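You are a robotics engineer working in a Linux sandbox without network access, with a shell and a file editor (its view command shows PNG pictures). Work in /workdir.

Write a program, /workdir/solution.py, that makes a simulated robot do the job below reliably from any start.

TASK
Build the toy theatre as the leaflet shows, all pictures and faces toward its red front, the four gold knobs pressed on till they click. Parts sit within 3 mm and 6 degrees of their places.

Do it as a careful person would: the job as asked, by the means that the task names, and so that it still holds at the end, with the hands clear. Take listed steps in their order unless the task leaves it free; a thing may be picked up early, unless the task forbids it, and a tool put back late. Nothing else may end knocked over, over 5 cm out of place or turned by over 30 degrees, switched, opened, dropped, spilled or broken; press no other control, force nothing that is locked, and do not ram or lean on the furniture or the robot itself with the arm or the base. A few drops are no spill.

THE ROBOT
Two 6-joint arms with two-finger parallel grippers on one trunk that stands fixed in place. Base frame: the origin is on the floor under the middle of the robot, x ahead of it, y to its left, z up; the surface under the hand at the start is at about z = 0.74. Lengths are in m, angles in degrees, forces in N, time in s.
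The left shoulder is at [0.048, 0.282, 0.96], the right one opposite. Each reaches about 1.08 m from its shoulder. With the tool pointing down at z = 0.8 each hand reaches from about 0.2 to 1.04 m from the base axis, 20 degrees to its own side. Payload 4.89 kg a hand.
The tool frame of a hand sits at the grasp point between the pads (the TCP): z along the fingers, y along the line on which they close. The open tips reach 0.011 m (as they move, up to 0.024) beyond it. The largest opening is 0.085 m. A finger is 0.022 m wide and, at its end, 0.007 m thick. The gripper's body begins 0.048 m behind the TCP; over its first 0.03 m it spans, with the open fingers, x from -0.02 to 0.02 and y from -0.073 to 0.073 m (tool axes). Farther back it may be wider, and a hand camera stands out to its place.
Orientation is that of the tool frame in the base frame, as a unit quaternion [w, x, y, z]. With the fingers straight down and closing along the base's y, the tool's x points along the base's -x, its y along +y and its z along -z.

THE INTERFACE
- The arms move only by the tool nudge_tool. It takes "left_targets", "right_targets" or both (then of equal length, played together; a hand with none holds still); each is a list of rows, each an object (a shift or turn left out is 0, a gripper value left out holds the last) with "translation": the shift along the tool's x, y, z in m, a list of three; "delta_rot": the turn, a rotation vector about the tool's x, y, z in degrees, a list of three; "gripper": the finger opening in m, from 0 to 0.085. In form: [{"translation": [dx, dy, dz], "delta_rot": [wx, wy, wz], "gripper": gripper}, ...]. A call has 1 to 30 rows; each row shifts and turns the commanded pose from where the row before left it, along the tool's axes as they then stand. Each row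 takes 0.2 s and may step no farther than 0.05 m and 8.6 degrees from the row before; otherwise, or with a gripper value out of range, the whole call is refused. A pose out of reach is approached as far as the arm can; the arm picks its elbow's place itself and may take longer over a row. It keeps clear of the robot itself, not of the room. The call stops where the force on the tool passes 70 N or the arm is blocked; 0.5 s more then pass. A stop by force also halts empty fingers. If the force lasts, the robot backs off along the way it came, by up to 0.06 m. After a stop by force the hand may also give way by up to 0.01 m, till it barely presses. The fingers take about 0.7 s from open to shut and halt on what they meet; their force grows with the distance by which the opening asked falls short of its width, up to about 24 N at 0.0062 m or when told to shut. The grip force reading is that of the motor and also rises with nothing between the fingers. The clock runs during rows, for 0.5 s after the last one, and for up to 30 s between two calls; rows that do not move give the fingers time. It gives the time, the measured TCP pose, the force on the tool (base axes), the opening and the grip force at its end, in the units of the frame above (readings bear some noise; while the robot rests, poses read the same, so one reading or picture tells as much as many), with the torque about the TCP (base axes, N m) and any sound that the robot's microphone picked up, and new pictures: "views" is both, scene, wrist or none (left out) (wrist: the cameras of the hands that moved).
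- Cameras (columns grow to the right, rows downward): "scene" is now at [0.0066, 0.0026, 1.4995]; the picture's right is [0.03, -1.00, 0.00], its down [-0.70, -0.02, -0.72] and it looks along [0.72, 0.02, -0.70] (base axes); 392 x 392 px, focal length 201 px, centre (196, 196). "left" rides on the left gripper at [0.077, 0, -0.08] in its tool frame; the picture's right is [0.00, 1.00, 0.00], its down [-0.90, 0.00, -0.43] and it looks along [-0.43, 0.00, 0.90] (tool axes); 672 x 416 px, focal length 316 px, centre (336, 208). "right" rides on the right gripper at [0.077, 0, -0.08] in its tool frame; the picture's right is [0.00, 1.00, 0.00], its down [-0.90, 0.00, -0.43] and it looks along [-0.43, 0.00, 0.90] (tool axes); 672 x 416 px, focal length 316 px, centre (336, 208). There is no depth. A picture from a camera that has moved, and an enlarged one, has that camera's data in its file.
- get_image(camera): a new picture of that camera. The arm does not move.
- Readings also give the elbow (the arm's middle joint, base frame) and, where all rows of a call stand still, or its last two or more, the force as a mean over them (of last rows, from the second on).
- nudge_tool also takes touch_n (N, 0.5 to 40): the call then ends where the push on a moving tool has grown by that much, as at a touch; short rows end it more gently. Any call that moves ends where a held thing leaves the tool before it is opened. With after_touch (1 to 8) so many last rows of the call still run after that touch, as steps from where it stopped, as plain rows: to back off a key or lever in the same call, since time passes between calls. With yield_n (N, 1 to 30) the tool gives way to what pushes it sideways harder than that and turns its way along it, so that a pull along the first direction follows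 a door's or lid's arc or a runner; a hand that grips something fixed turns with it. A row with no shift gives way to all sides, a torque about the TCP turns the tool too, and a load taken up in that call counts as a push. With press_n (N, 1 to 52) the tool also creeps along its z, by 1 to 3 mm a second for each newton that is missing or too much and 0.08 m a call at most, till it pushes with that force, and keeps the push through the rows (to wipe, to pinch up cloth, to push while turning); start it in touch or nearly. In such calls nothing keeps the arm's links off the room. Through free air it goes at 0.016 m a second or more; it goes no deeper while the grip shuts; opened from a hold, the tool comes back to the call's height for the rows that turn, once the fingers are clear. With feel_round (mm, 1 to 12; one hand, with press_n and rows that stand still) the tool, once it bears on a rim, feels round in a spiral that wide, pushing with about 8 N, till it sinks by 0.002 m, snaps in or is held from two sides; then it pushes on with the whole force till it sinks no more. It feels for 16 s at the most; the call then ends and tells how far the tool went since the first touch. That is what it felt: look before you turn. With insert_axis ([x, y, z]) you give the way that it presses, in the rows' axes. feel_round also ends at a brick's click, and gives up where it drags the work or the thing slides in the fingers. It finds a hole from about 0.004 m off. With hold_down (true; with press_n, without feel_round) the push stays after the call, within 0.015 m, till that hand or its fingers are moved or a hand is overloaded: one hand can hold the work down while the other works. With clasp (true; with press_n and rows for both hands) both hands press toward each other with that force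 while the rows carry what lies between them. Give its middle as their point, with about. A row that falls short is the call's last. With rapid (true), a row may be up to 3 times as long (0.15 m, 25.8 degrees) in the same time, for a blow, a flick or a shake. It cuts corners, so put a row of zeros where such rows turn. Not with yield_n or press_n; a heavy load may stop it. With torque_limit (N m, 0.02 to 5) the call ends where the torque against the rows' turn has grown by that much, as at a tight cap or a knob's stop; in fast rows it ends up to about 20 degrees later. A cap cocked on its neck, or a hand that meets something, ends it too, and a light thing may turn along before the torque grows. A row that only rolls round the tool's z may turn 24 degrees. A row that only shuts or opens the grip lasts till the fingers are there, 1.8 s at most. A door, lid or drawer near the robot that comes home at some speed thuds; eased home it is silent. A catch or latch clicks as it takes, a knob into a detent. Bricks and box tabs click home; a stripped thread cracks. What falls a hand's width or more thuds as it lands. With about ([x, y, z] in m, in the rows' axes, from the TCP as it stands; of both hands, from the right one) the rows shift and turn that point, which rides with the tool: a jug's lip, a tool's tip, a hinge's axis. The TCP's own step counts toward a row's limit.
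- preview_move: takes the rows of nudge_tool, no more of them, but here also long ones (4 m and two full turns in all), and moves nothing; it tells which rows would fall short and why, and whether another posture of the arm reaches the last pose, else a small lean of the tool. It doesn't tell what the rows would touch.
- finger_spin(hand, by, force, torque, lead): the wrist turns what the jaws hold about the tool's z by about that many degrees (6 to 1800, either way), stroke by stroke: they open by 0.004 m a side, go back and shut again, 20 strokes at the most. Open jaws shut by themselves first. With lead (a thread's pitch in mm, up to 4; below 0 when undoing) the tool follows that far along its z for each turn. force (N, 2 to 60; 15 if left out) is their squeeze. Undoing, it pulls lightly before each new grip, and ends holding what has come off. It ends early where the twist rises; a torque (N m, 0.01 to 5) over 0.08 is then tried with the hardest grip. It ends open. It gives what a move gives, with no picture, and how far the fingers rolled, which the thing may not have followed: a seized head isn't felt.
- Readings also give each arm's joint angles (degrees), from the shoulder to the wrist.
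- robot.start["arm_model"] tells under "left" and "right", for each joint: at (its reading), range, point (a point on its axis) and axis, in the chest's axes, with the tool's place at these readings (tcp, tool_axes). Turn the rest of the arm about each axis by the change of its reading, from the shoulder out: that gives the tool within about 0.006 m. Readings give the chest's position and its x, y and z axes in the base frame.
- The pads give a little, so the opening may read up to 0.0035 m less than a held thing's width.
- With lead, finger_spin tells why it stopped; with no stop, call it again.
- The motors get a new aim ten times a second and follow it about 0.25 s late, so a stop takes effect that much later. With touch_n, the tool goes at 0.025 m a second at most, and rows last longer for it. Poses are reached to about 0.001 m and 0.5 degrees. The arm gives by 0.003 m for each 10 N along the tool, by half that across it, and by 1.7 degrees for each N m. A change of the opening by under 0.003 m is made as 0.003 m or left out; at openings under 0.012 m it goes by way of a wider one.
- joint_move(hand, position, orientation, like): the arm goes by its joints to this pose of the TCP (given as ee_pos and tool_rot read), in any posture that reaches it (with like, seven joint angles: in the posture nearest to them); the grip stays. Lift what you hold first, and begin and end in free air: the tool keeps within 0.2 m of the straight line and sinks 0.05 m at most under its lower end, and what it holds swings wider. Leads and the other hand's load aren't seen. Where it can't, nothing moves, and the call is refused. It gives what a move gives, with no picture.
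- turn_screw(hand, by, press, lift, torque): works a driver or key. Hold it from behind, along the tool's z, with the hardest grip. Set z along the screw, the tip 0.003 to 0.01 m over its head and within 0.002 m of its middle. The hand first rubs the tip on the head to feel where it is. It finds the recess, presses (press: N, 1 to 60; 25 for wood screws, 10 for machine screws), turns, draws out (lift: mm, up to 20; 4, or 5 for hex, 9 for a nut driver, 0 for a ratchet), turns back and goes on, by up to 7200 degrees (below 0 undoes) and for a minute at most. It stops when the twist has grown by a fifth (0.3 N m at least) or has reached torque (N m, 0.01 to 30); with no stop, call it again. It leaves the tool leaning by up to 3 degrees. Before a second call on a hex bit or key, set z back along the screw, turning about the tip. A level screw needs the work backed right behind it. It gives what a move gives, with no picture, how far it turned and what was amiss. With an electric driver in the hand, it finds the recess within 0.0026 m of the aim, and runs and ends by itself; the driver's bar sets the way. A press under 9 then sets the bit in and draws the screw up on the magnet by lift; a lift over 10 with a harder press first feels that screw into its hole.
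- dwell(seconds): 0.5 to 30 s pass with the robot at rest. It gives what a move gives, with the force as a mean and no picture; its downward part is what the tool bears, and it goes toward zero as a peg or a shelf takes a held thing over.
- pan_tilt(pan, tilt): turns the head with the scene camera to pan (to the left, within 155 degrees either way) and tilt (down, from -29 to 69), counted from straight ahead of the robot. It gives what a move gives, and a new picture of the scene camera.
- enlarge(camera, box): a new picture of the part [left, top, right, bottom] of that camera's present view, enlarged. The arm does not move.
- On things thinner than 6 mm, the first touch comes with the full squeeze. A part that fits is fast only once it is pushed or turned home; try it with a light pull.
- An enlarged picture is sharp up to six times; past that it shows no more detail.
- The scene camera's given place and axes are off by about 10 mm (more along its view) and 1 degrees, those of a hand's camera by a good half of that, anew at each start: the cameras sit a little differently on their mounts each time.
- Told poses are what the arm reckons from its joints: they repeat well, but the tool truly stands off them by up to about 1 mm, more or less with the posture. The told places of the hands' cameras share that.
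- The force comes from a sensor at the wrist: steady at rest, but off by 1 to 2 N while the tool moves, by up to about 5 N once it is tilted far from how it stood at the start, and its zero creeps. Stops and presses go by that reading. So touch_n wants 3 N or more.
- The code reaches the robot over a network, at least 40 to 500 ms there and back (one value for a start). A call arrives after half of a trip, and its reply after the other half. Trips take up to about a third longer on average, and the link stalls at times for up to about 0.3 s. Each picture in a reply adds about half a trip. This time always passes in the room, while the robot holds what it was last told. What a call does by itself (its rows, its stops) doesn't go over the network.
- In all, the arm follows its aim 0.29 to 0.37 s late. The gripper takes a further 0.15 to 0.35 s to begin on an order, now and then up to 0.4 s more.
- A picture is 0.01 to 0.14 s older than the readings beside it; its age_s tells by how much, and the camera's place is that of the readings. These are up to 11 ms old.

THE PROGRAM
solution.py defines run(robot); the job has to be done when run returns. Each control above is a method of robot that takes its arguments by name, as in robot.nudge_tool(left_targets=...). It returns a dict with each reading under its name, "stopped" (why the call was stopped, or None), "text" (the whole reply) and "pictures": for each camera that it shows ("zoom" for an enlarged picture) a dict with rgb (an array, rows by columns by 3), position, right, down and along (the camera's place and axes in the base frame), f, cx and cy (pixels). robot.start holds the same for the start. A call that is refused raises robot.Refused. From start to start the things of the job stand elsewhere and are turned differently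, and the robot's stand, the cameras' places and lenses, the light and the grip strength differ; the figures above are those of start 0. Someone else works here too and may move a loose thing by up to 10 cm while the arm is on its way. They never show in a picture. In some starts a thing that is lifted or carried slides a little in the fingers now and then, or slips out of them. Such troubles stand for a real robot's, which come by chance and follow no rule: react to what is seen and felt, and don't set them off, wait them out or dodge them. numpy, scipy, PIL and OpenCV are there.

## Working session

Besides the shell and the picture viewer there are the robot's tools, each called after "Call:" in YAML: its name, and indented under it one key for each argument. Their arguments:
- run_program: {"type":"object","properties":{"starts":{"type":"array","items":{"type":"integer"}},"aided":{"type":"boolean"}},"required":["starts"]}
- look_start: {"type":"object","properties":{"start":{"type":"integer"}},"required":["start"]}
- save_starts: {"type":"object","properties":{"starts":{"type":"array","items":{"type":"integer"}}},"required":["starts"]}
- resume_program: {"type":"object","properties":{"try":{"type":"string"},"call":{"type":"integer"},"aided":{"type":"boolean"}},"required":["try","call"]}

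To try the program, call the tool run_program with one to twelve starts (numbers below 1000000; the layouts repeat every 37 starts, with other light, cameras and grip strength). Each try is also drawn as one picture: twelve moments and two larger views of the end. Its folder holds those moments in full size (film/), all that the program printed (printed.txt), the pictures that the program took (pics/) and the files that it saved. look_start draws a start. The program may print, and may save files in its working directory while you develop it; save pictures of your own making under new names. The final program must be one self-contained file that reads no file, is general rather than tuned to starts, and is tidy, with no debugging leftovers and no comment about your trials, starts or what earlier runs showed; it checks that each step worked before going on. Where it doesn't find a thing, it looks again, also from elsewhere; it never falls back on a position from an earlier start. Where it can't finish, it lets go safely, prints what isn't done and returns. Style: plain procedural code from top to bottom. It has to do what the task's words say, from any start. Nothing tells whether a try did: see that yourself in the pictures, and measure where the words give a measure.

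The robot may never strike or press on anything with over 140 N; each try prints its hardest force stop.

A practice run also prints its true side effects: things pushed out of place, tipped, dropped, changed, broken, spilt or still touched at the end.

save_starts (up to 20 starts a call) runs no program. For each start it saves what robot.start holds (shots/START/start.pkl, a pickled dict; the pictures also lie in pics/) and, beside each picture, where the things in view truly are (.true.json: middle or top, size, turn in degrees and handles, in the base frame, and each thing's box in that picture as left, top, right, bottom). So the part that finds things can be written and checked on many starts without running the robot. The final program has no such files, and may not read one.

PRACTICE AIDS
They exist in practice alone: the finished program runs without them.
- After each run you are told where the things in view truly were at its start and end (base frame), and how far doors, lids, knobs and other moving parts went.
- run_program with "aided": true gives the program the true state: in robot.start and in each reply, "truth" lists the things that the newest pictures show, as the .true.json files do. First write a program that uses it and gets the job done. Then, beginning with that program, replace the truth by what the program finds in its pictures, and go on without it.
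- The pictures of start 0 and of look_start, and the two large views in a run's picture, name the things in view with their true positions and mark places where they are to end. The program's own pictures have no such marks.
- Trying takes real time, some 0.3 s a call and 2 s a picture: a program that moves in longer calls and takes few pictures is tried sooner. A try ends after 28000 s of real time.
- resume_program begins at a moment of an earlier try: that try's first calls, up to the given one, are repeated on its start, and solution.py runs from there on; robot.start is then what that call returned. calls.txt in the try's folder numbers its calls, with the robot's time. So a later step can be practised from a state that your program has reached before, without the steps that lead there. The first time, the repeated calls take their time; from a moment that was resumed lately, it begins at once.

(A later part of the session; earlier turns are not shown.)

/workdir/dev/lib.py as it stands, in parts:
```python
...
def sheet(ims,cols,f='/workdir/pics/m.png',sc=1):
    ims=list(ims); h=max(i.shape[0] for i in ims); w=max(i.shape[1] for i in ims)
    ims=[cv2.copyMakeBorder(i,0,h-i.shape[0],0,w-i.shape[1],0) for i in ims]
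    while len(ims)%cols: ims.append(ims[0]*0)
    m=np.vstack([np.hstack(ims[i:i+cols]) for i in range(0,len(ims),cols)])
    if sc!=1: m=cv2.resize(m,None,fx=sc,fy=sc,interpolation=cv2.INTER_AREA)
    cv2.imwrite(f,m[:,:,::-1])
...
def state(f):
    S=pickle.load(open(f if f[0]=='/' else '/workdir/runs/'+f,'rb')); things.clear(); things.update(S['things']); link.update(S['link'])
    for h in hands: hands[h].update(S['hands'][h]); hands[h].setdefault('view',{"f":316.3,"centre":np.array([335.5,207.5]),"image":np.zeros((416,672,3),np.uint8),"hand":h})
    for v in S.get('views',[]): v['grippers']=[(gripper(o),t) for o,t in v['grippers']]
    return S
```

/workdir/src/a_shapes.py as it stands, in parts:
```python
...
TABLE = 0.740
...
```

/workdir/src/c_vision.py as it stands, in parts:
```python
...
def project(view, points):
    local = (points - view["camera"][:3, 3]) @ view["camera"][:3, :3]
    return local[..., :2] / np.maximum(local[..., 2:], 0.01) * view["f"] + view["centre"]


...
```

Call:
run_program:
  starts: [4,5,8,10,11,15,17,19]

```text
start 4: the program ran to its end; ended at 1303 s after 790 calls; force stops 0; side effects: none; picture: runs/022_start4/film.png
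truly, at the start (base frame, m): theatre stage middle [0.772, 0.027, 0.758], turned -91.0 degrees; toadstool flat middle [0.646, 0.365, 0.774], turned -96.0 degrees; hill flat middle [0.711, 0.358, 0.773], turned -96.0 degrees; fir tree flat middle [0.783, 0.401, 0.801], turned -96.0 degrees; apple tree flat middle [0.773, 0.302, 0.8], turned -96.0 degrees; castle backdrop middle [0.852, 0.344, 0.808], turned -96.0 degrees; curtain flat middle [0.865, -0.231, 0.812], turned -92.0 degrees; curtain flat middle [0.861, -0.33, 0.812], turned -92.0 degrees; peg doll middle [0.613, -0.05, 0.767], turned -79.0 degrees; peg doll middle [0.529, -0.277, 0.772], turned 120.0 degrees; peg doll middle [0.727, -0.443, 0.766], turned 11.0 degrees; theatre post middle [0.783, -0.203, 0.827], turned -92.0 degrees; theatre post middle [0.781, -0.253, 0.827], turned -92.0 degrees; theatre post middle [0.779, -0.303, 0.827], turned -92.0 degrees; theatre post middle [0.777, -0.352, 0.827], turned -92.0 degrees; star gable middle [0.541, 0.016, 0.766], turned 81.0 degrees
truly, at the end (base frame, m): theatre stage middle [0.772, 0.027, 0.758], turned -91.0 degrees; toadstool flat middle [0.748, -0.031, 0.78], turned -91.0 degrees; hill flat middle [0.806, 0.027, 0.779], turned -91.0 degrees; fir tree flat middle [0.78, 0.092, 0.807], turned -91.0 degrees; apple tree flat middle [0.78, -0.039, 0.806], turned -91.0 degrees; castle backdrop middle [0.836, 0.026, 0.814], turned -91.0 degrees; curtain flat middle [0.712, -0.055, 0.818], turned -91.0 degrees; curtain flat middle [0.711, 0.11, 0.818], turned -91.0 degrees; peg doll middle [0.737, 0.067, 0.793], turned -91.0 degrees; peg doll middle [0.77, 0.031, 0.798], turned -91.0 degrees; peg doll middle [0.72, 0.009, 0.792], turned -91.0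 degrees; theatre post middle [0.839, 0.141, 0.827], turned 30.0 degrees; theatre post middle [0.706, -0.087, 0.827], turned -16.0 degrees; theatre post middle [0.709, 0.143, 0.827], turned -60.0 degrees; theatre post middle [0.836, -0.089, 0.827], turned 135.0 degrees; star gable middle [0.707, 0.028, 0.917], turned -91.0 degrees

start 5: the program ran to its end; ended at 1388 s after 915 calls; force stops 0; side effects: none; picture: runs/022_start5/film.png
truly, at the start (base frame, m): theatre stage middle [0.698, 0.046, 0.758], turned -91.0 degrees; toadstool flat middle [0.615, 0.305, 0.774], turned -90.0 degrees; hill flat middle [0.68, 0.305, 0.773], turned -90.0 degrees; fir tree flat middle [0.748, 0.355, 0.801], turned -90.0 degrees; apple tree flat middle [0.747, 0.255, 0.8], turned -90.0 degrees; castle backdrop middle [0.822, 0.305, 0.808], turned -90.0 degrees; curtain flat middle [0.799, -0.218, 0.812], turned -116.0 degrees; curtain flat middle [0.756, -0.308, 0.812], turned -116.0 degrees; peg doll middle [0.831, -0.043, 0.767], turned -177.0 degrees; theatre post middle [0.735, -0.159, 0.827], turned -116.0 degrees; theatre post middle [0.714, -0.204, 0.827], turned -116.0 degrees; theatre post middle [0.692, -0.249, 0.827], turned -116.0 degrees; theatre post middle [0.67, -0.294, 0.827], turned -116.0 degrees; star gable middle [0.549, 0.041, 0.766], turned -90.0 degrees; back bar middle [0.533, -0.236, 0.745], turned 98.0 degrees; post knob middle [0.59, 0.455, 0.75], turned 26.0 degrees
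truly, at the end (base frame, m): theatre stage middle [0.699, 0.045, 0.758], turned -91.0 degrees; toadstool flat middle [0.673, -0.013, 0.78], turned -91.0 degrees; hill flat middle [0.733, 0.045, 0.779], turned -91.0 degrees; fir tree flat middle [0.707, 0.11, 0.807], turned -91.0 degrees; apple tree flat middle [0.704, -0.021, 0.806], turned -91.0 degrees; castle backdrop middle [0.763, 0.043, 0.814], turned -91.0 degrees; curtain flat middle [0.635, -0.037, 0.818], turned -91.0 degrees; curtain flat middle [0.638, 0.129, 0.818], turned -92.0 degrees; peg doll middle [0.665, 0.086, 0.793], turned -92.0 degrees; peg doll middle [0.697, 0.049, 0.798], turned -91.0 degrees; peg doll middle [0.647, 0.028, 0.792], turned -93.0 degrees; theatre post middle [0.766, 0.159, 0.827], turned 29.0 degrees; theatre post middle [0.761, -0.071, 0.827], turned 134.0 degrees; theatre post middle [0.636, 0.161, 0.827], turned -61.0 degrees; theatre post middle [0.631, -0.069, 0.827], turned -32.0 degrees; star gable middle [0.581, 0.037, 0.747], turned -92.0 degrees

start 8: the program ran to its end; ended at 1253 s after 787 calls; force stops 0; side effects: none; picture: runs/022_start8/film.png
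truly, at the start (base frame, m): theatre stage middle [0.802, 0.018, 0.758], turned -81.0 degrees; toadstool flat middle [0.726, 0.317, 0.774], turned -96.0 degrees; hill flat middle [0.79, 0.311, 0.773], turned -96.0 degrees; fir tree flat middle [0.863, 0.353, 0.801], turned -96.0 degrees; apple tree flat middle [0.852, 0.254, 0.8], turned -96.0 degrees; castle backdrop middle [0.932, 0.296, 0.808], turned -96.0 degrees; curtain flat middle [0.967, -0.217, 0.812], turned -88.0 degrees; curtain flat middle [0.97, -0.317, 0.812], turned -88.0 degrees; peg doll middle [0.781, -0.167, 0.767], turned 36.0 degrees; peg doll middle [0.65, -0.195, 0.772], turned 146.0 degrees; peg doll middle [0.954, -0.081, 0.766], turned 86.0 degrees; theatre post middle [0.883, -0.194, 0.827], turned -88.0 degrees; theatre post middle [0.885, -0.244, 0.827], turned -88.0 degrees; theatre post middle [0.886, -0.294, 0.827], turned -88.0 degrees; theatre post middle [0.888, -0.344, 0.827], turned -88.0 degrees; star gable middle [0.67, 0.02, 0.766], turned -92.0 degrees
truly, at the end (base frame, m): theatre stage middle [0.8, 0.018, 0.758], turned -81.0 degrees; toadstool flat middle [0.786, -0.043, 0.78], turned -81.0 degrees; hill flat middle [0.834, 0.023, 0.779], turned -81.0 degrees; fir tree flat middle [0.798, 0.084, 0.807], turned -81.0 degrees; apple tree flat middle [0.817, -0.046, 0.806], turned -81.0 degrees; castle backdrop middle [0.861, 0.027, 0.814], turned -81.0 degrees; curtain flat middle [0.752, -0.074, 0.818], turned -81.0 degrees; curtain flat middle [0.729, 0.091, 0.818], turned -81.0 degrees; peg doll middle [0.76, 0.052, 0.793], turned -81.0 degrees; peg doll middle [0.797, 0.022, 0.798], turned -80.0 degrees; peg doll middle [0.752, -0.007, 0.792], turned -82.0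 degrees; theatre post middle [0.848, 0.141, 0.827], turned 23.0 degrees; theatre post middle [0.753, -0.105, 0.827], turned 173.0 degrees; theatre post middle [0.719, 0.122, 0.827], turned 154.0 degrees; theatre post middle [0.882, -0.086, 0.827], turned 176.0 degrees; star gable middle [0.736, 0.008, 0.917], turned -81.0 degrees

start 10: the program ran to its end; ended at 1404 s after 815 calls; force stops 0; side effects: none; picture: runs/022_start10/film.png
truly, at the start (base frame, m): theatre stage middle [0.849, 0.069, 0.758], turned 4.0 degrees; toadstool flat middle [0.728, 0.375, 0.774], turned -104.0 degrees; hill flat middle [0.792, 0.36, 0.773], turned -104.0 degrees; fir tree flat middle [0.869, 0.392, 0.801], turned -104.0 degrees; apple tree flat middle [0.845, 0.295, 0.8], turned -104.0 degrees; castle backdrop middle [0.93, 0.326, 0.808], turned -104.0 degrees; curtain flat middle [0.915, -0.281, 0.812], turned -110.0 degrees; curtain flat middle [0.881, -0.375, 0.812], turned -110.0 degrees; peg doll middle [0.819, -0.137, 0.767], turned -28.0 degrees; peg doll middle [0.937, -0.091, 0.772], turned 132.0 degrees; peg doll middle [0.758, -0.155, 0.766], turned -128.0 degrees; theatre post middle [0.845, -0.229, 0.827], turned -110.0 degrees; theatre post middle [0.828, -0.276, 0.827], turned -110.0 degrees; theatre post middle [0.811, -0.323, 0.827], turned -110.0 degrees; theatre post middle [0.794, -0.37, 0.827], turned -110.0 degrees; star gable middle [0.64, 0.066, 0.766], turned -71.0 degrees
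truly, at the end (base frame, m): theatre stage middle [0.745, -0.012, 0.758], turned 5.0 degrees; toadstool flat middle [0.804, -0.03, 0.78], turned 5.0 degrees; hill flat middle [0.741, 0.022, 0.779], turned 5.0 degrees; fir tree flat middle [0.678, -0.014, 0.807], turned 5.0 degrees; apple tree flat middle [0.81, -0.001, 0.806], turned 5.0 degrees; castle backdrop middle [0.738, 0.052, 0.814], turned 5.0 degrees; curtain flat middle [0.668, -0.081, 0.818], turned 6.0 degrees; curtain flat middle [0.833, -0.065, 0.818], turned 6.0 degrees; peg doll middle [0.708, -0.05, 0.793], turned 5.0 degrees; peg doll middle [0.741, -0.013, 0.798], turned 5.0 degrees; peg doll middle [0.767, -0.062, 0.792], turned 7.0 degrees; theatre post middle [0.636, -0.087, 0.827], turned -144.0 degrees; theatre post middle [0.866, -0.065, 0.827], turned -99.0 degrees; theatre post middle [0.624, 0.042, 0.827], turned -141.0 degrees; theatre post middle [0.853, 0.064, 0.827], turned -99.0 degrees; star gable middle [0.751, -0.076, 0.917], turned 5.0 degrees

start 11: the program ran to its end; ended at 1480 s after 841 calls; force stops 0; side effects: none; picture: runs/022_start11/film.png
truly, at the start (base frame, m): theatre stage middle [0.852, 0.014, 0.758], turned 175.0 degrees; toadstool flat middle [0.744, 0.298, 0.774], turned -102.0 degrees; hill flat middle [0.808, 0.285, 0.773], turned -102.0 degrees; fir tree flat middle [0.884, 0.319, 0.801], turned -102.0 degrees; apple tree flat middle [0.863, 0.222, 0.8], turned -102.0 degrees; castle backdrop middle [0.947, 0.255, 0.808], turned -102.0 degrees; curtain flat middle [0.824, -0.251, 0.812], turned -88.0 degrees; curtain flat middle [0.827, -0.351, 0.812], turned -88.0 degrees; peg doll middle [0.892, -0.155, 0.767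], turned 124.0 degrees; peg doll middle [0.755, -0.121, 0.772], turned 98.0 degrees; peg doll middle [0.587, -0.132, 0.766], turned -135.0 degrees; theatre post middle [0.739, -0.229, 0.827], turned -88.0 degrees; theatre post middle [0.741, -0.279, 0.827], turned -88.0 degrees; theatre post middle [0.743, -0.329, 0.827], turned -88.0 degrees; theatre post middle [0.745, -0.378, 0.827], turned -88.0 degrees; star gable middle [0.668, -0.044, 0.766], turned -91.0 degrees
truly, at the end (base frame, m): theatre stage middle [0.788, 0.029, 0.758], turned 175.0 degrees; toadstool flat middle [0.733, 0.059, 0.78], turned 175.0 degrees; hill flat middle [0.785, -0.005, 0.779], turned 175.0 degrees; fir tree flat middle [0.853, 0.016, 0.807], turned 175.0 degrees; apple tree flat middle [0.722, 0.028, 0.806], turned 175.0 degrees; castle backdrop middle [0.782, -0.037, 0.814], turned 175.0 degrees; curtain flat middle [0.877, 0.083, 0.818], turned 175.0 degrees; curtain flat middle [0.711, 0.102, 0.818], turned 175.0 degrees; peg doll middle [0.831, 0.06, 0.793], turned 175.0 degrees; peg doll middle [0.792, 0.031, 0.798], turned 173.0 degrees; peg doll middle [0.776, 0.083, 0.792], turned 176.0 degrees; theatre post middle [0.897, -0.046, 0.827], turned -36.0 degrees; theatre post middle [0.909, 0.083, 0.827], turned -36.0 degrees; theatre post middle [0.68, 0.105, 0.827], turned -81.0 degrees; theatre post middle [0.667, -0.024, 0.827], turned -36.0 degrees; star gable middle [0.795, 0.094, 0.917], turned 175.0 degrees

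start 15: the program ran to its end; ended at 1300 s after 768 calls; force stops 0; side effects: none; picture: runs/022_start15/film.png
truly, at the start (base frame, m): theatre stage middle [0.738, 0.083, 0.758], turned -180.0 degrees; toadstool flat middle [0.644, 0.341, 0.774], turned -97.0 degrees; hill flat middle [0.708, 0.333, 0.773], turned -97.0 degrees; fir tree flat middle [0.782, 0.373, 0.801], turned -97.0 degrees; apple tree flat middle [0.769, 0.274, 0.8], turned -97.0 degrees; castle backdrop middle [0.849, 0.314, 0.808], turned -97.0 degrees; curtain flat middle [0.839, -0.23, 0.812], turned -120.0 degrees; curtain flat middle [0.79, -0.317, 0.812], turned -120.0 degrees; peg doll middle [0.728, -0.484, 0.767], turned 135.0 degrees; peg doll middle [0.813, -0.433, 0.772], turned 92.0 degrees; peg doll middle [0.615, -0.353, 0.766], turned -90.0 degrees; theatre post middle [0.779, -0.167, 0.827], turned -120.0 degrees; theatre post middle [0.754, -0.211, 0.827], turned -120.0 degrees; theatre post middle [0.73, -0.254, 0.827], turned -120.0 degrees; theatre post middle [0.705, -0.298, 0.827], turned -120.0 degrees; star gable middle [0.556, -0.004, 0.766], turned -81.0 degrees
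truly, at the end (base frame, m): theatre stage middle [0.74, 0.084, 0.758], turned 180.0 degrees; toadstool flat middle [0.682, 0.109, 0.78], turned 180.0 degrees; hill flat middle [0.739, 0.05, 0.779], turned 180.0 degrees; fir tree flat middle [0.806, 0.076, 0.807], turned 180.0 degrees; apple tree flat middle [0.674, 0.075, 0.806], turned 180.0 degrees; castle backdrop middle [0.74, 0.02, 0.814], turned 180.0 degrees; curtain flat middle [0.823, 0.142, 0.818], turned 180.0 degrees; curtain flat middle [0.658, 0.146, 0.818], turned 180.0 degrees; peg doll middle [0.78, 0.119, 0.793], turned 180.0 degrees; peg doll middle [0.744, 0.086, 0.798], turned 179.0 degrees; peg doll middle [0.722, 0.136, 0.792], turned 179.0 degrees; theatre post middle [0.625, 0.02, 0.827], turned -135.0 degrees; theatre post middle [0.856, 0.149, 0.827], turned -31.0 degrees; theatre post middle [0.625, 0.149, 0.827], turned -123.0 degrees; theatre post middle [0.855, 0.018, 0.827], turned -151.0 degrees; star gable middle [0.741, 0.149, 0.917], turned 180.0 degrees

start 17: the program ran to its end; ended at 1294 s after 819 calls; force stops 0; side effects: none; picture: runs/022_start17/film.png
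truly, at the start (base frame, m): theatre stage middle [0.766, 0.022, 0.758], turned -142.0 degrees; toadstool flat middle [0.693, 0.346, 0.774], turned -96.0 degrees; hill flat middle [0.757, 0.339, 0.773], turned -96.0 degrees; fir tree flat middle [0.83, 0.381, 0.801], turned -96.0 degrees; apple tree flat middle [0.819, 0.282, 0.8], turned -96.0 degrees; castle backdrop middle [0.898, 0.324, 0.808], turned -96.0 degrees; curtain flat middle [0.914, -0.232, 0.812], turned -94.0 degrees; curtain flat middle [0.906, -0.332, 0.812], turned -94.0 degrees; peg doll middle [0.676, -0.252, 0.767], turned -101.0 degrees; peg doll middle [0.749, -0.19, 0.772], turned -36.0 degrees; peg doll middle [0.714, -0.325, 0.766], turned -8.0 degrees; theatre post middle [0.832, -0.201, 0.827], turned -94.0 degrees; theatre post middle [0.829, -0.251, 0.827], turned -94.0 degrees; theatre post middle [0.825, -0.3, 0.827], turned -94.0 degrees; theatre post middle [0.821, -0.35, 0.827], turned -94.0 degrees; star gable middle [0.565, -0.111, 0.766], turned 85.0 degrees
truly, at the end (base frame, m): theatre stage middle [0.766, 0.021, 0.758], turned -142.0 degrees; toadstool flat middle [0.705, 0.004, 0.78], turned -142.0 degrees; hill flat middle [0.787, -0.005, 0.779], turned -142.0 degrees; fir tree flat middle [0.822, 0.056, 0.807], turned -142.0 degrees; apple tree flat middle [0.716, -0.024, 0.806], turned -142.0 degrees; castle backdrop middle [0.805, -0.03, 0.814], turned -142.0 degrees; curtain flat middle [0.911, -0.232, 0.812], turned -95.0 degrees; curtain flat middle [0.792, 0.12, 0.818], turned -142.0 degrees; peg doll middle [0.776, 0.073, 0.793], turned -142.0 degrees; peg doll middle [0.768, 0.025, 0.798], turned -142.0 degrees; peg doll middle [0.719, 0.051, 0.792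], turned -141.0 degrees; theatre post middle [0.715, -0.101, 0.827], turned -96.0 degrees; theatre post middle [0.635, 0.001, 0.827], turned -106.0 degrees; theatre post middle [0.816, 0.143, 0.827], turned -97.0 degrees; star gable middle [0.726, 0.073, 0.917], turned -142.0 degrees; back bar middle [0.806, -0.03, 0.896], turned 38.0 degrees

start 19: the program ran to its end; ended at 1689 s after 854 calls; force stops 0; side effects: none; picture: runs/022_start19/film.png
truly, at the start (base frame, m): theatre stage middle [0.775, -0.029, 0.758], turned -101.0 degrees; toadstool flat middle [0.651, 0.291, 0.774], turned -93.0 degrees; hill flat middle [0.716, 0.287, 0.773], turned -93.0 degrees; fir tree flat middle [0.787, 0.334, 0.801], turned -93.0 degrees; apple tree flat middle [0.781, 0.234, 0.8], turned -93.0 degrees; castle backdrop middle [0.858, 0.28, 0.808], turned -93.0 degrees; curtain flat middle [0.869, -0.304, 0.812], turned -92.0 degrees; curtain flat middle [0.865, -0.404, 0.812], turned -92.0 degrees; peg doll middle [0.728, -0.434, 0.767], turned -10.0 degrees; peg doll middle [0.69, -0.28, 0.772], turned 83.0 degrees; peg doll middle [0.588, -0.166, 0.766], turned 148.0 degrees; theatre post middle [0.786, -0.276, 0.827], turned -92.0 degrees; theatre post middle [0.784, -0.325, 0.827], turned -92.0 degrees; theatre post middle [0.782, -0.375, 0.827], turned -92.0 degrees; theatre post middle [0.78, -0.425, 0.827], turned -92.0 degrees; star gable middle [0.578, 0.004, 0.766], turned -118.0 degrees
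truly, at the end (base frame, m): theatre stage middle [0.775, -0.029, 0.758], turned -101.0 degrees; toadstool flat middle [0.741, -0.081, 0.78], turned -101.0 degrees; hill flat middle [0.809, -0.035, 0.779], turned -101.0 degrees; fir tree flat middle [0.796, 0.034, 0.807], turned -101.0 degrees; apple tree flat middle [0.77, -0.095, 0.806], turned -101.0 degrees; castle backdrop middle [0.835, -0.041, 0.814], turned -101.0 degrees; curtain flat middle [0.696, -0.099, 0.818], turned -101.0 degrees; curtain flat middle [0.73, 0.064, 0.818], turned -101.0 degrees; peg doll middle [0.748, 0.017, 0.793], turned -101.0 degrees; peg doll middle [0.72, -0.037, 0.792], turned -103.0 degrees; theatre post middle [0.861, 0.071, 0.827], turned 16.0 degrees; theatre post middle [0.69, -0.13, 0.827], turned -176.0 degrees; theatre post middle [0.733, 0.096, 0.828], turned -71.0 degrees; theatre post middle [0.817, -0.155, 0.827], turned 154.0 degrees; star gable middle [0.712, -0.017, 0.917], turned -101.0 degrees; back bar middle [0.839, -0.041, 0.896], turned 79.0 degrees
```

```bash
cd /workdir/dev; python3 lg.py 022 | cut -c1-240; grep -c snap ../runs/022*/log.txt | sed 's#.*start##' | tr '\n' ' '; echo; cat s1.txt s2.txt | wc -l; cat s1.txt s2.txt | grep -E "!|FAIL|CRASH|unreach" | cut -c1-260
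```

```text
# 022_start10 [815 1404 154] end
  56 room: 0 meas, 2 stops drag relay
  735 front right knob: 0 meas, 0 stops !!746 the fingers missed the knob 2
# 022_start11 [841 1480 166] end
  56 room: 0 meas, 4 stops drag relay !!100 the fingers missed the stage
  449 backdrop: 4 meas, 1 stops
  630 gable: 8 meas, 2 stops
# 022_start15 [768 1300 166] end
  156 queen: 4 meas, 2 stops relay
  218 hill: 4 meas, 1 stops
  385 backdrop: 4 meas, 1 stops
# 022_start17 [819 1294 152] end
  247 apple tree: 4 meas, 1 stops
  304 left curtain: 0 meas, 1 stops !!318 the right hand lost what it held
  374 right curtain: 0 meas, 0 stops !!374 the part for the right curtain was not found
  402 right curtain: 0 meas, 0 stops !!402 the part for the right curtain was not found
  426 right curtain: 0 meas, 0 stops !!426 the part for the right curtain was not found
  450 right curtain: 0 meas, 0 stops !!450 the part for the right curtain was not found
# 022_start19 [854 1689 158] end
  394 backdrop: 4 meas, 1 stops
  550 back bar: 0 meas, 1 stops !!562 the right hand lost what it held
  655 back left knob: 0 meas, 0 stops !!663 the fingers missed the knob 2
# 022_start4 [790 1303 147] end
  217 hill: 6 meas, 2 stops
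  363 right curtain: 4 meas, 1 stops
# 022_start5 [915 1388 156] end
  240 toadstool: 4 meas, 1 stops
  392 backdrop: 0 meas, 0 stops !!396 the backdrop is not where it was
  523 front left post: 10 meas, 3 stops
  641 gable: 0 meas, 1 stops THUD !!662 the left hand lost what it held
  690 gable: 0 meas, 0 stops !!690 the part for the gable was not found
  714 gable: 0 meas, 0 stops !!726 the fingers missed the gable
  754 gable: 0 meas, 0 stops !!761 the gable is not where it was
# 022_start8 [787 1253 149] end
  56 room: 0 meas, 0 stops drag
  566 gable: 9 meas, 2 stops
10/log.txt:4 11/log.txt:4 15/log.txt:4 17/log.txt:4 19/log.txt:4 4/log.txt:4 5/log.txt:4 8/log.txt:4 
74
9 FAIL x0.62 265c 110s !backdrop: no hand has room and reach for the move
23 FAIL x0.59 71c 47s !wizard: no hand has room and reach for the move
73 FAIL x0.60 250c 48s !back bar: no hand has room and reach for the move
```

```bash
cd /workdir/dev; f(){ python3 lg.py $1 "$2" | cut -c1-150 | grep -v -E "print|preview" | sed -n "$3"; }; f 022_start17 "left curtain" 1,9p; f 022_start19 "back bar" 1,9p; f 022_start5 "backdrop|gable" 1,40p | grep -v meas; f 022_start11 "room" 8,24p; f 022_start11 "gable" 3,16p; f 022_start8 "gable" 3,16p;  f 022_start5 "front left post" 3,20p
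```

```text
# 022_start17 [819 1294 152] end
304 == left curtain
304 plan curtain 1 right lean 12 worth 0.94
308 look 0.96 -0.3 0.1 0.1| -2.8 -0.1 -0.2|
312 grip 4.1 -0.3 0.6 -0.2|
318 stop: row 4 (right): the held thing left the tool; 0.9057 -0.2307 1.0181| -0.4 0.6 -0.6|
318 !! send the right hand lost what it held
318 -- look again
344 missing 'curtain 1'|
# 022_start19 [854 1689 158] end
550 == back bar
550 plan back bar right lean 12 worth 0.93
555 look 0.96 -0.2 -0.2 0| 0 0 -0.2|
560 grip 22.0 0.2 0.3 1.6|
562 stop: row 2 (right): the held thing left the tool; 0.5428 -0.2672 0.8003| 0.2 -0.1 -1.2|
562 !! send the right hand lost what it held
564 -- look again
592 missing |
# 022_start5 [915 1388 156] end
392 == backdrop
392 plan backdrop left lean 0 worth 0.97
396 !! look_at the backdrop is not where it was
400 -- look again
428 missing |
428 == backdrop
428 plan backdrop left lean 0 worth 0.97
432 look 0.93 -0.2 0.3 0.1| 5.9 -0.1 0.3|
436 grip 4.0 0.4 1.3 2.0|
440 carry low point 79.0 79.0 54.0|
641 == gable
648 plan gable left lean 0 worth 0.97
652 look 0.97 0.9 -0.7 0| 0 0 0.2|
656 grip 4.0 1.1 1.8 1.8|
662 stop: row 7 (left): the held thing left the tool;  'heard: thud'| 0.5478 0.0419 0.9817| 0.6 1.6 0.9|
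662 !! send the left hand lost what it held
664 -- look again
690 missing 'gable'|
690 == gable
690 !! put_in the part for the gable was not found
690 -- look again
714 missing |
714 == gable
717 plan gable left lean 0 worth 0.97
721 look 0.51 -3.4 3.0 0| 0 0 -1.0|
726 !! take_hold the fingers missed the gable
728 -- look again
754 missing |
754 == gable
757 plan gable left lean 0 worth 0.97
761 !! look_at the gable is not where it was
69 stop: row 20 (right)F change 0.9054 -0.3245 0.7847| -0.7 -0.5 0.5|
71 stop: row 4 (right)F changed 0.9056 -0.3247 0.7846| -0.1 0.2 -0.3|
74 look 0.93 0.3 0 0| 0 0 0.3|
74 plan wizard left lean 0 worth 1.00
78 look 0.93 -0.8 0 0| 0 0 0|
84 grip 23.6 -0.4 -1.2 0.2|
86 put down 0.62 0.155| 0
88 carry low point 85.0 85.0 35.0|
89 stop: row 20 (left)F changed 0.6196 0.1554 0.7657| -0.3 -1.9 -0.2|
91 stop: row 3 (left)F changed  0.6196 0.1552 0.7657| 0 -0.8 0.2|
94 look 0.91 -0.2 0.1 0| 0 0 0|
94 drag stage stage -90 -40 0|
94 plan stage right lean 12 worth 0.96
98 look 0.97 -0.2 0.2 0| 0 0 -0.1|
100 !! take_hold the fingers missed the stage
104 -- look again
132 missing |
633 plan gable right lean 12 worth 0.94
637 look 0.95 -1.0 -2.1 0| 0 0 -0.2|
642 grip 4.2 -0.6 -0.6 0.2|
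648 carry low point 197.0 197.0 197.0|
654 meas 0.88 off 2.6 0.5 45.9| 0.3 -0.2 0| chg 0.2 0 0.4| 0.3 -0.1 0| stage -0.8 0.4 0|
657 meas 0.90 off -0.2 -0.3 21.2| 0.4 -0.2 0| chg 0.3 0.1 0.4| 0.4 -0.1 0| stage -0.2 0.4 0|
659 stop: row 18 (right)F change 0.7951 0.0926 0.9428| -0.3 -0.3 1.0|
661 meas 0.84 off 2.5 0.3 10.5| -0.4 -4.4 -0.2| chg 4.4 -0.1 1.7| 0.1 -4.6 0| stage 0.6 0 0.2|
665 meas 0.87 off 0.1 0 21.3| 0.3 -0.2 0.1| chg -1.1 0.2 -0.1| 0.2 0.2 -0.1| stage -0.2 -0.1 -0.2|
666 stop: row 9 (right)F changed 0.7948 0.0936 0.9514| -0.3 -0.2 0.9|
668 meas 0.86 off -0.2 0.1 18.7| 0.3 0.2 0.2| chg -0.8 0.1 -0.3| 0.3 0.2 0| stage 0.5 -0.5 -0.1|
673 meas 0.89 off 1.3 -0.5 20.3| 0.3 0.1 0.1| chg -0.9 0 -0.4| 0.3 0.2 0| stage -0.2 -0.1 0.1|
677 meas 0.89 off 2.8 -0.5 0.7| 0.4 0.2 0.2| chg -0.2 0.2 -0.3| 0.4 0.3 0| stage -0.5 0.2 0|
681 meas 0.91 off 0.1 -0.2 0.7| 0.5 0 0.1| chg -2.1 0.2 0.6| 0.1 -0.2 0| stage 0.3 0.1 0.1|
569 plan gable left lean 0 worth 0.97
573 look 0.94 -0.7 -0.1 0| 0 0 -0.1|
576 grip 4.0 -0.1 0.4 0|
582 carry low point 197.0 197.0 197.0|
588 meas 0.87 off 1.2 -0.5 46.6| 0.1 0 0.1| chg 0.9 -0.2 0.8| 0 -0.1 0.1| stage -0.3 0 0.2|
592 meas 0.90 off -0.5 -0.1 20.6| 0.1 0.1 0.1| chg 0.6 -0.2 0.9| -0.1 0 0.2| stage 0 0.2 0|
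593 stop: row 18 (left)F changed 0.7367 0.0095 0.9437| 0.4 0.3 1.3|
595 meas 0.90 off 1.0 0.6 10.4| 0.2 -4.2 -0.3| chg 3.0 -0.5 1.2| -0.2 -3.6 0| stage 0.6 0.1 0.1|
601 meas 0.90 off 1.4 -0.3 21.0| 0.3 0.1 -0.1| chg -0.2 -0.4 0.1| -0.1 0.1 0| stage -0.5 0.1 -0.1|
603 stop: row 17 (left)F changed 0.7365 0.0079 0.9432| 0.3 0.1 1.9|
605 meas 0.92 off -0.8 0.6 10.3| 0.4 -4.1 -0.4| chg -0.2 -0.4 0.5| -0.2 -3.6 0.1| stage 1.0 0 0.1|
609 meas 0.90 off 2.9 -1.0 21.1| 0.2 0.3 0.5| chg -0.4 -0.4 0.2| 0 0.3 0| stage -0.7 0.2 -0.1|
613 meas 0.91 off 1.4 0.7 21.3| 0 -0.3 -0.1| chg -0.1 -0.3 0.3| -0.1 0.2 0| stage -0.1 -0.3 0|
617 meas 0.91 off 0.5 -0.5 0.8| 0 -0.1 -0.3| chg -0.7 -0.3 -0.2| 0 0 0| stage 0.1 0.1 0|
523 plan post 3 right lean 0 worth 0.67
527 look 0.91 -1.0 -0.8 -0.1| -0.1 0 0.1|
531 grip 14.1 0.1 0.5 0.5|
540 carry low point 179.0 179.0 54.0|
544 meas 0.91 off -0.3 -1.6 50.7| -0.2 0.1 0| chg -0.4 -0.3 0.1| -0.2 0 0.1| stage -0.1 0.7 -0.1|
548 meas 0.88 off -0.6 0.2 23.4| -0.3 0.2 0| chg -0.7 -0.2 -0.1| -0.2 0.1 0.1| stage -0.3 0.1 0.1|
550 stop: row 9 (right)F changed 0.637 0.1595 0.9023| 0.1 0.1 0.7|
552 meas 0.87 off 0.5 0.4 20.2| -0.2 0.2 0| chg -0.3 -0.3 0.2| -0.2 0 0.1| stage 0.3 0.2 0|
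557 meas 0.88 off -0.6 0.2 23.2| -0.3 0.2 0| chg -0.5 -0.4 0.2| -0.2 0.1 0| stage -0.2 -0.1 0|
559 stop: row 8 (right)F changed 0.6368 0.1595 0.9024| 0.1 0.4 0.4|
561 meas 0.86 off 0.4 0.4 20.3| -0.3 0.2 0| chg -0.5 -0.4 0.2| -0.2 0.1 0.1| stage 0.2 -0.2 0|
566 meas 0.89 off 1.5 0.3 23.2| -0.3 0.1 0| chg -0.3 -0.4 0.3| -0.2 0 0| stage -0.1 0.1 0|
567 stop: row 9 (right)F changed 0.637 0.1584 0.9023| 0.3 0.5 0.3|
569 meas 0.86 off 1.4 0.4 20.3| -0.3 0.2 0| chg -0.4 -0.4 0.3| -0.2 0.1 0| stage 0.4 0.2 0|
574 meas 0.87 off -1.7 0.1 23.5| -0.3 0.1 0| chg -0.4 -0.4 0.2| -0.2 0 0.3| stage -0.4 0 0|
577 meas 0.90 off -0.9 -0.4 0.4| -0.4 -0.1 0| chg 0.2 -1.0 0.3| -0.5 -0.1 0.1| stage 0.3 0 0|
581 meas 0.91 off -0.9 -0.3 0| -0.1 0.4 0| chg -0.2 -0.4 0| 0.6 0.3 0.1| stage 0 -0.5 0|
```

```bash
cd /workdir/dev; cat > b.py <<'EOF'
from lib import *
ims=[]
for k,f in enumerate(sorted(glob.glob('/workdir/runs/020_start*/d0*.pkl'))):
    S=state(f); V=S['views']; w=np.array([*S['where'][:2],TABLE+.02])
    v=V[6] if len(V)>6 else V[2]
    c=project(v,w); im=cv2.getRectSubPix(v['image'],(380,290),(float(np.clip(c[0],190,482)),float(np.clip(c[1],145,271))))
    im=np.clip(im*(150/np.median(im)),0,255).astype(np.uint8)
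    cv2.putText(im,f"{k} {S['name']} {len(V)}",(3,16),0,.6,(255,255,255),4); cv2.putText(im,f"{k} {S['name']} {len(V)}",(3,16),0,.6,(0,0,0),1); ims.append(im)
sheet(ims,5)
EOF
python3 b.py
```

```text
(no output)
```

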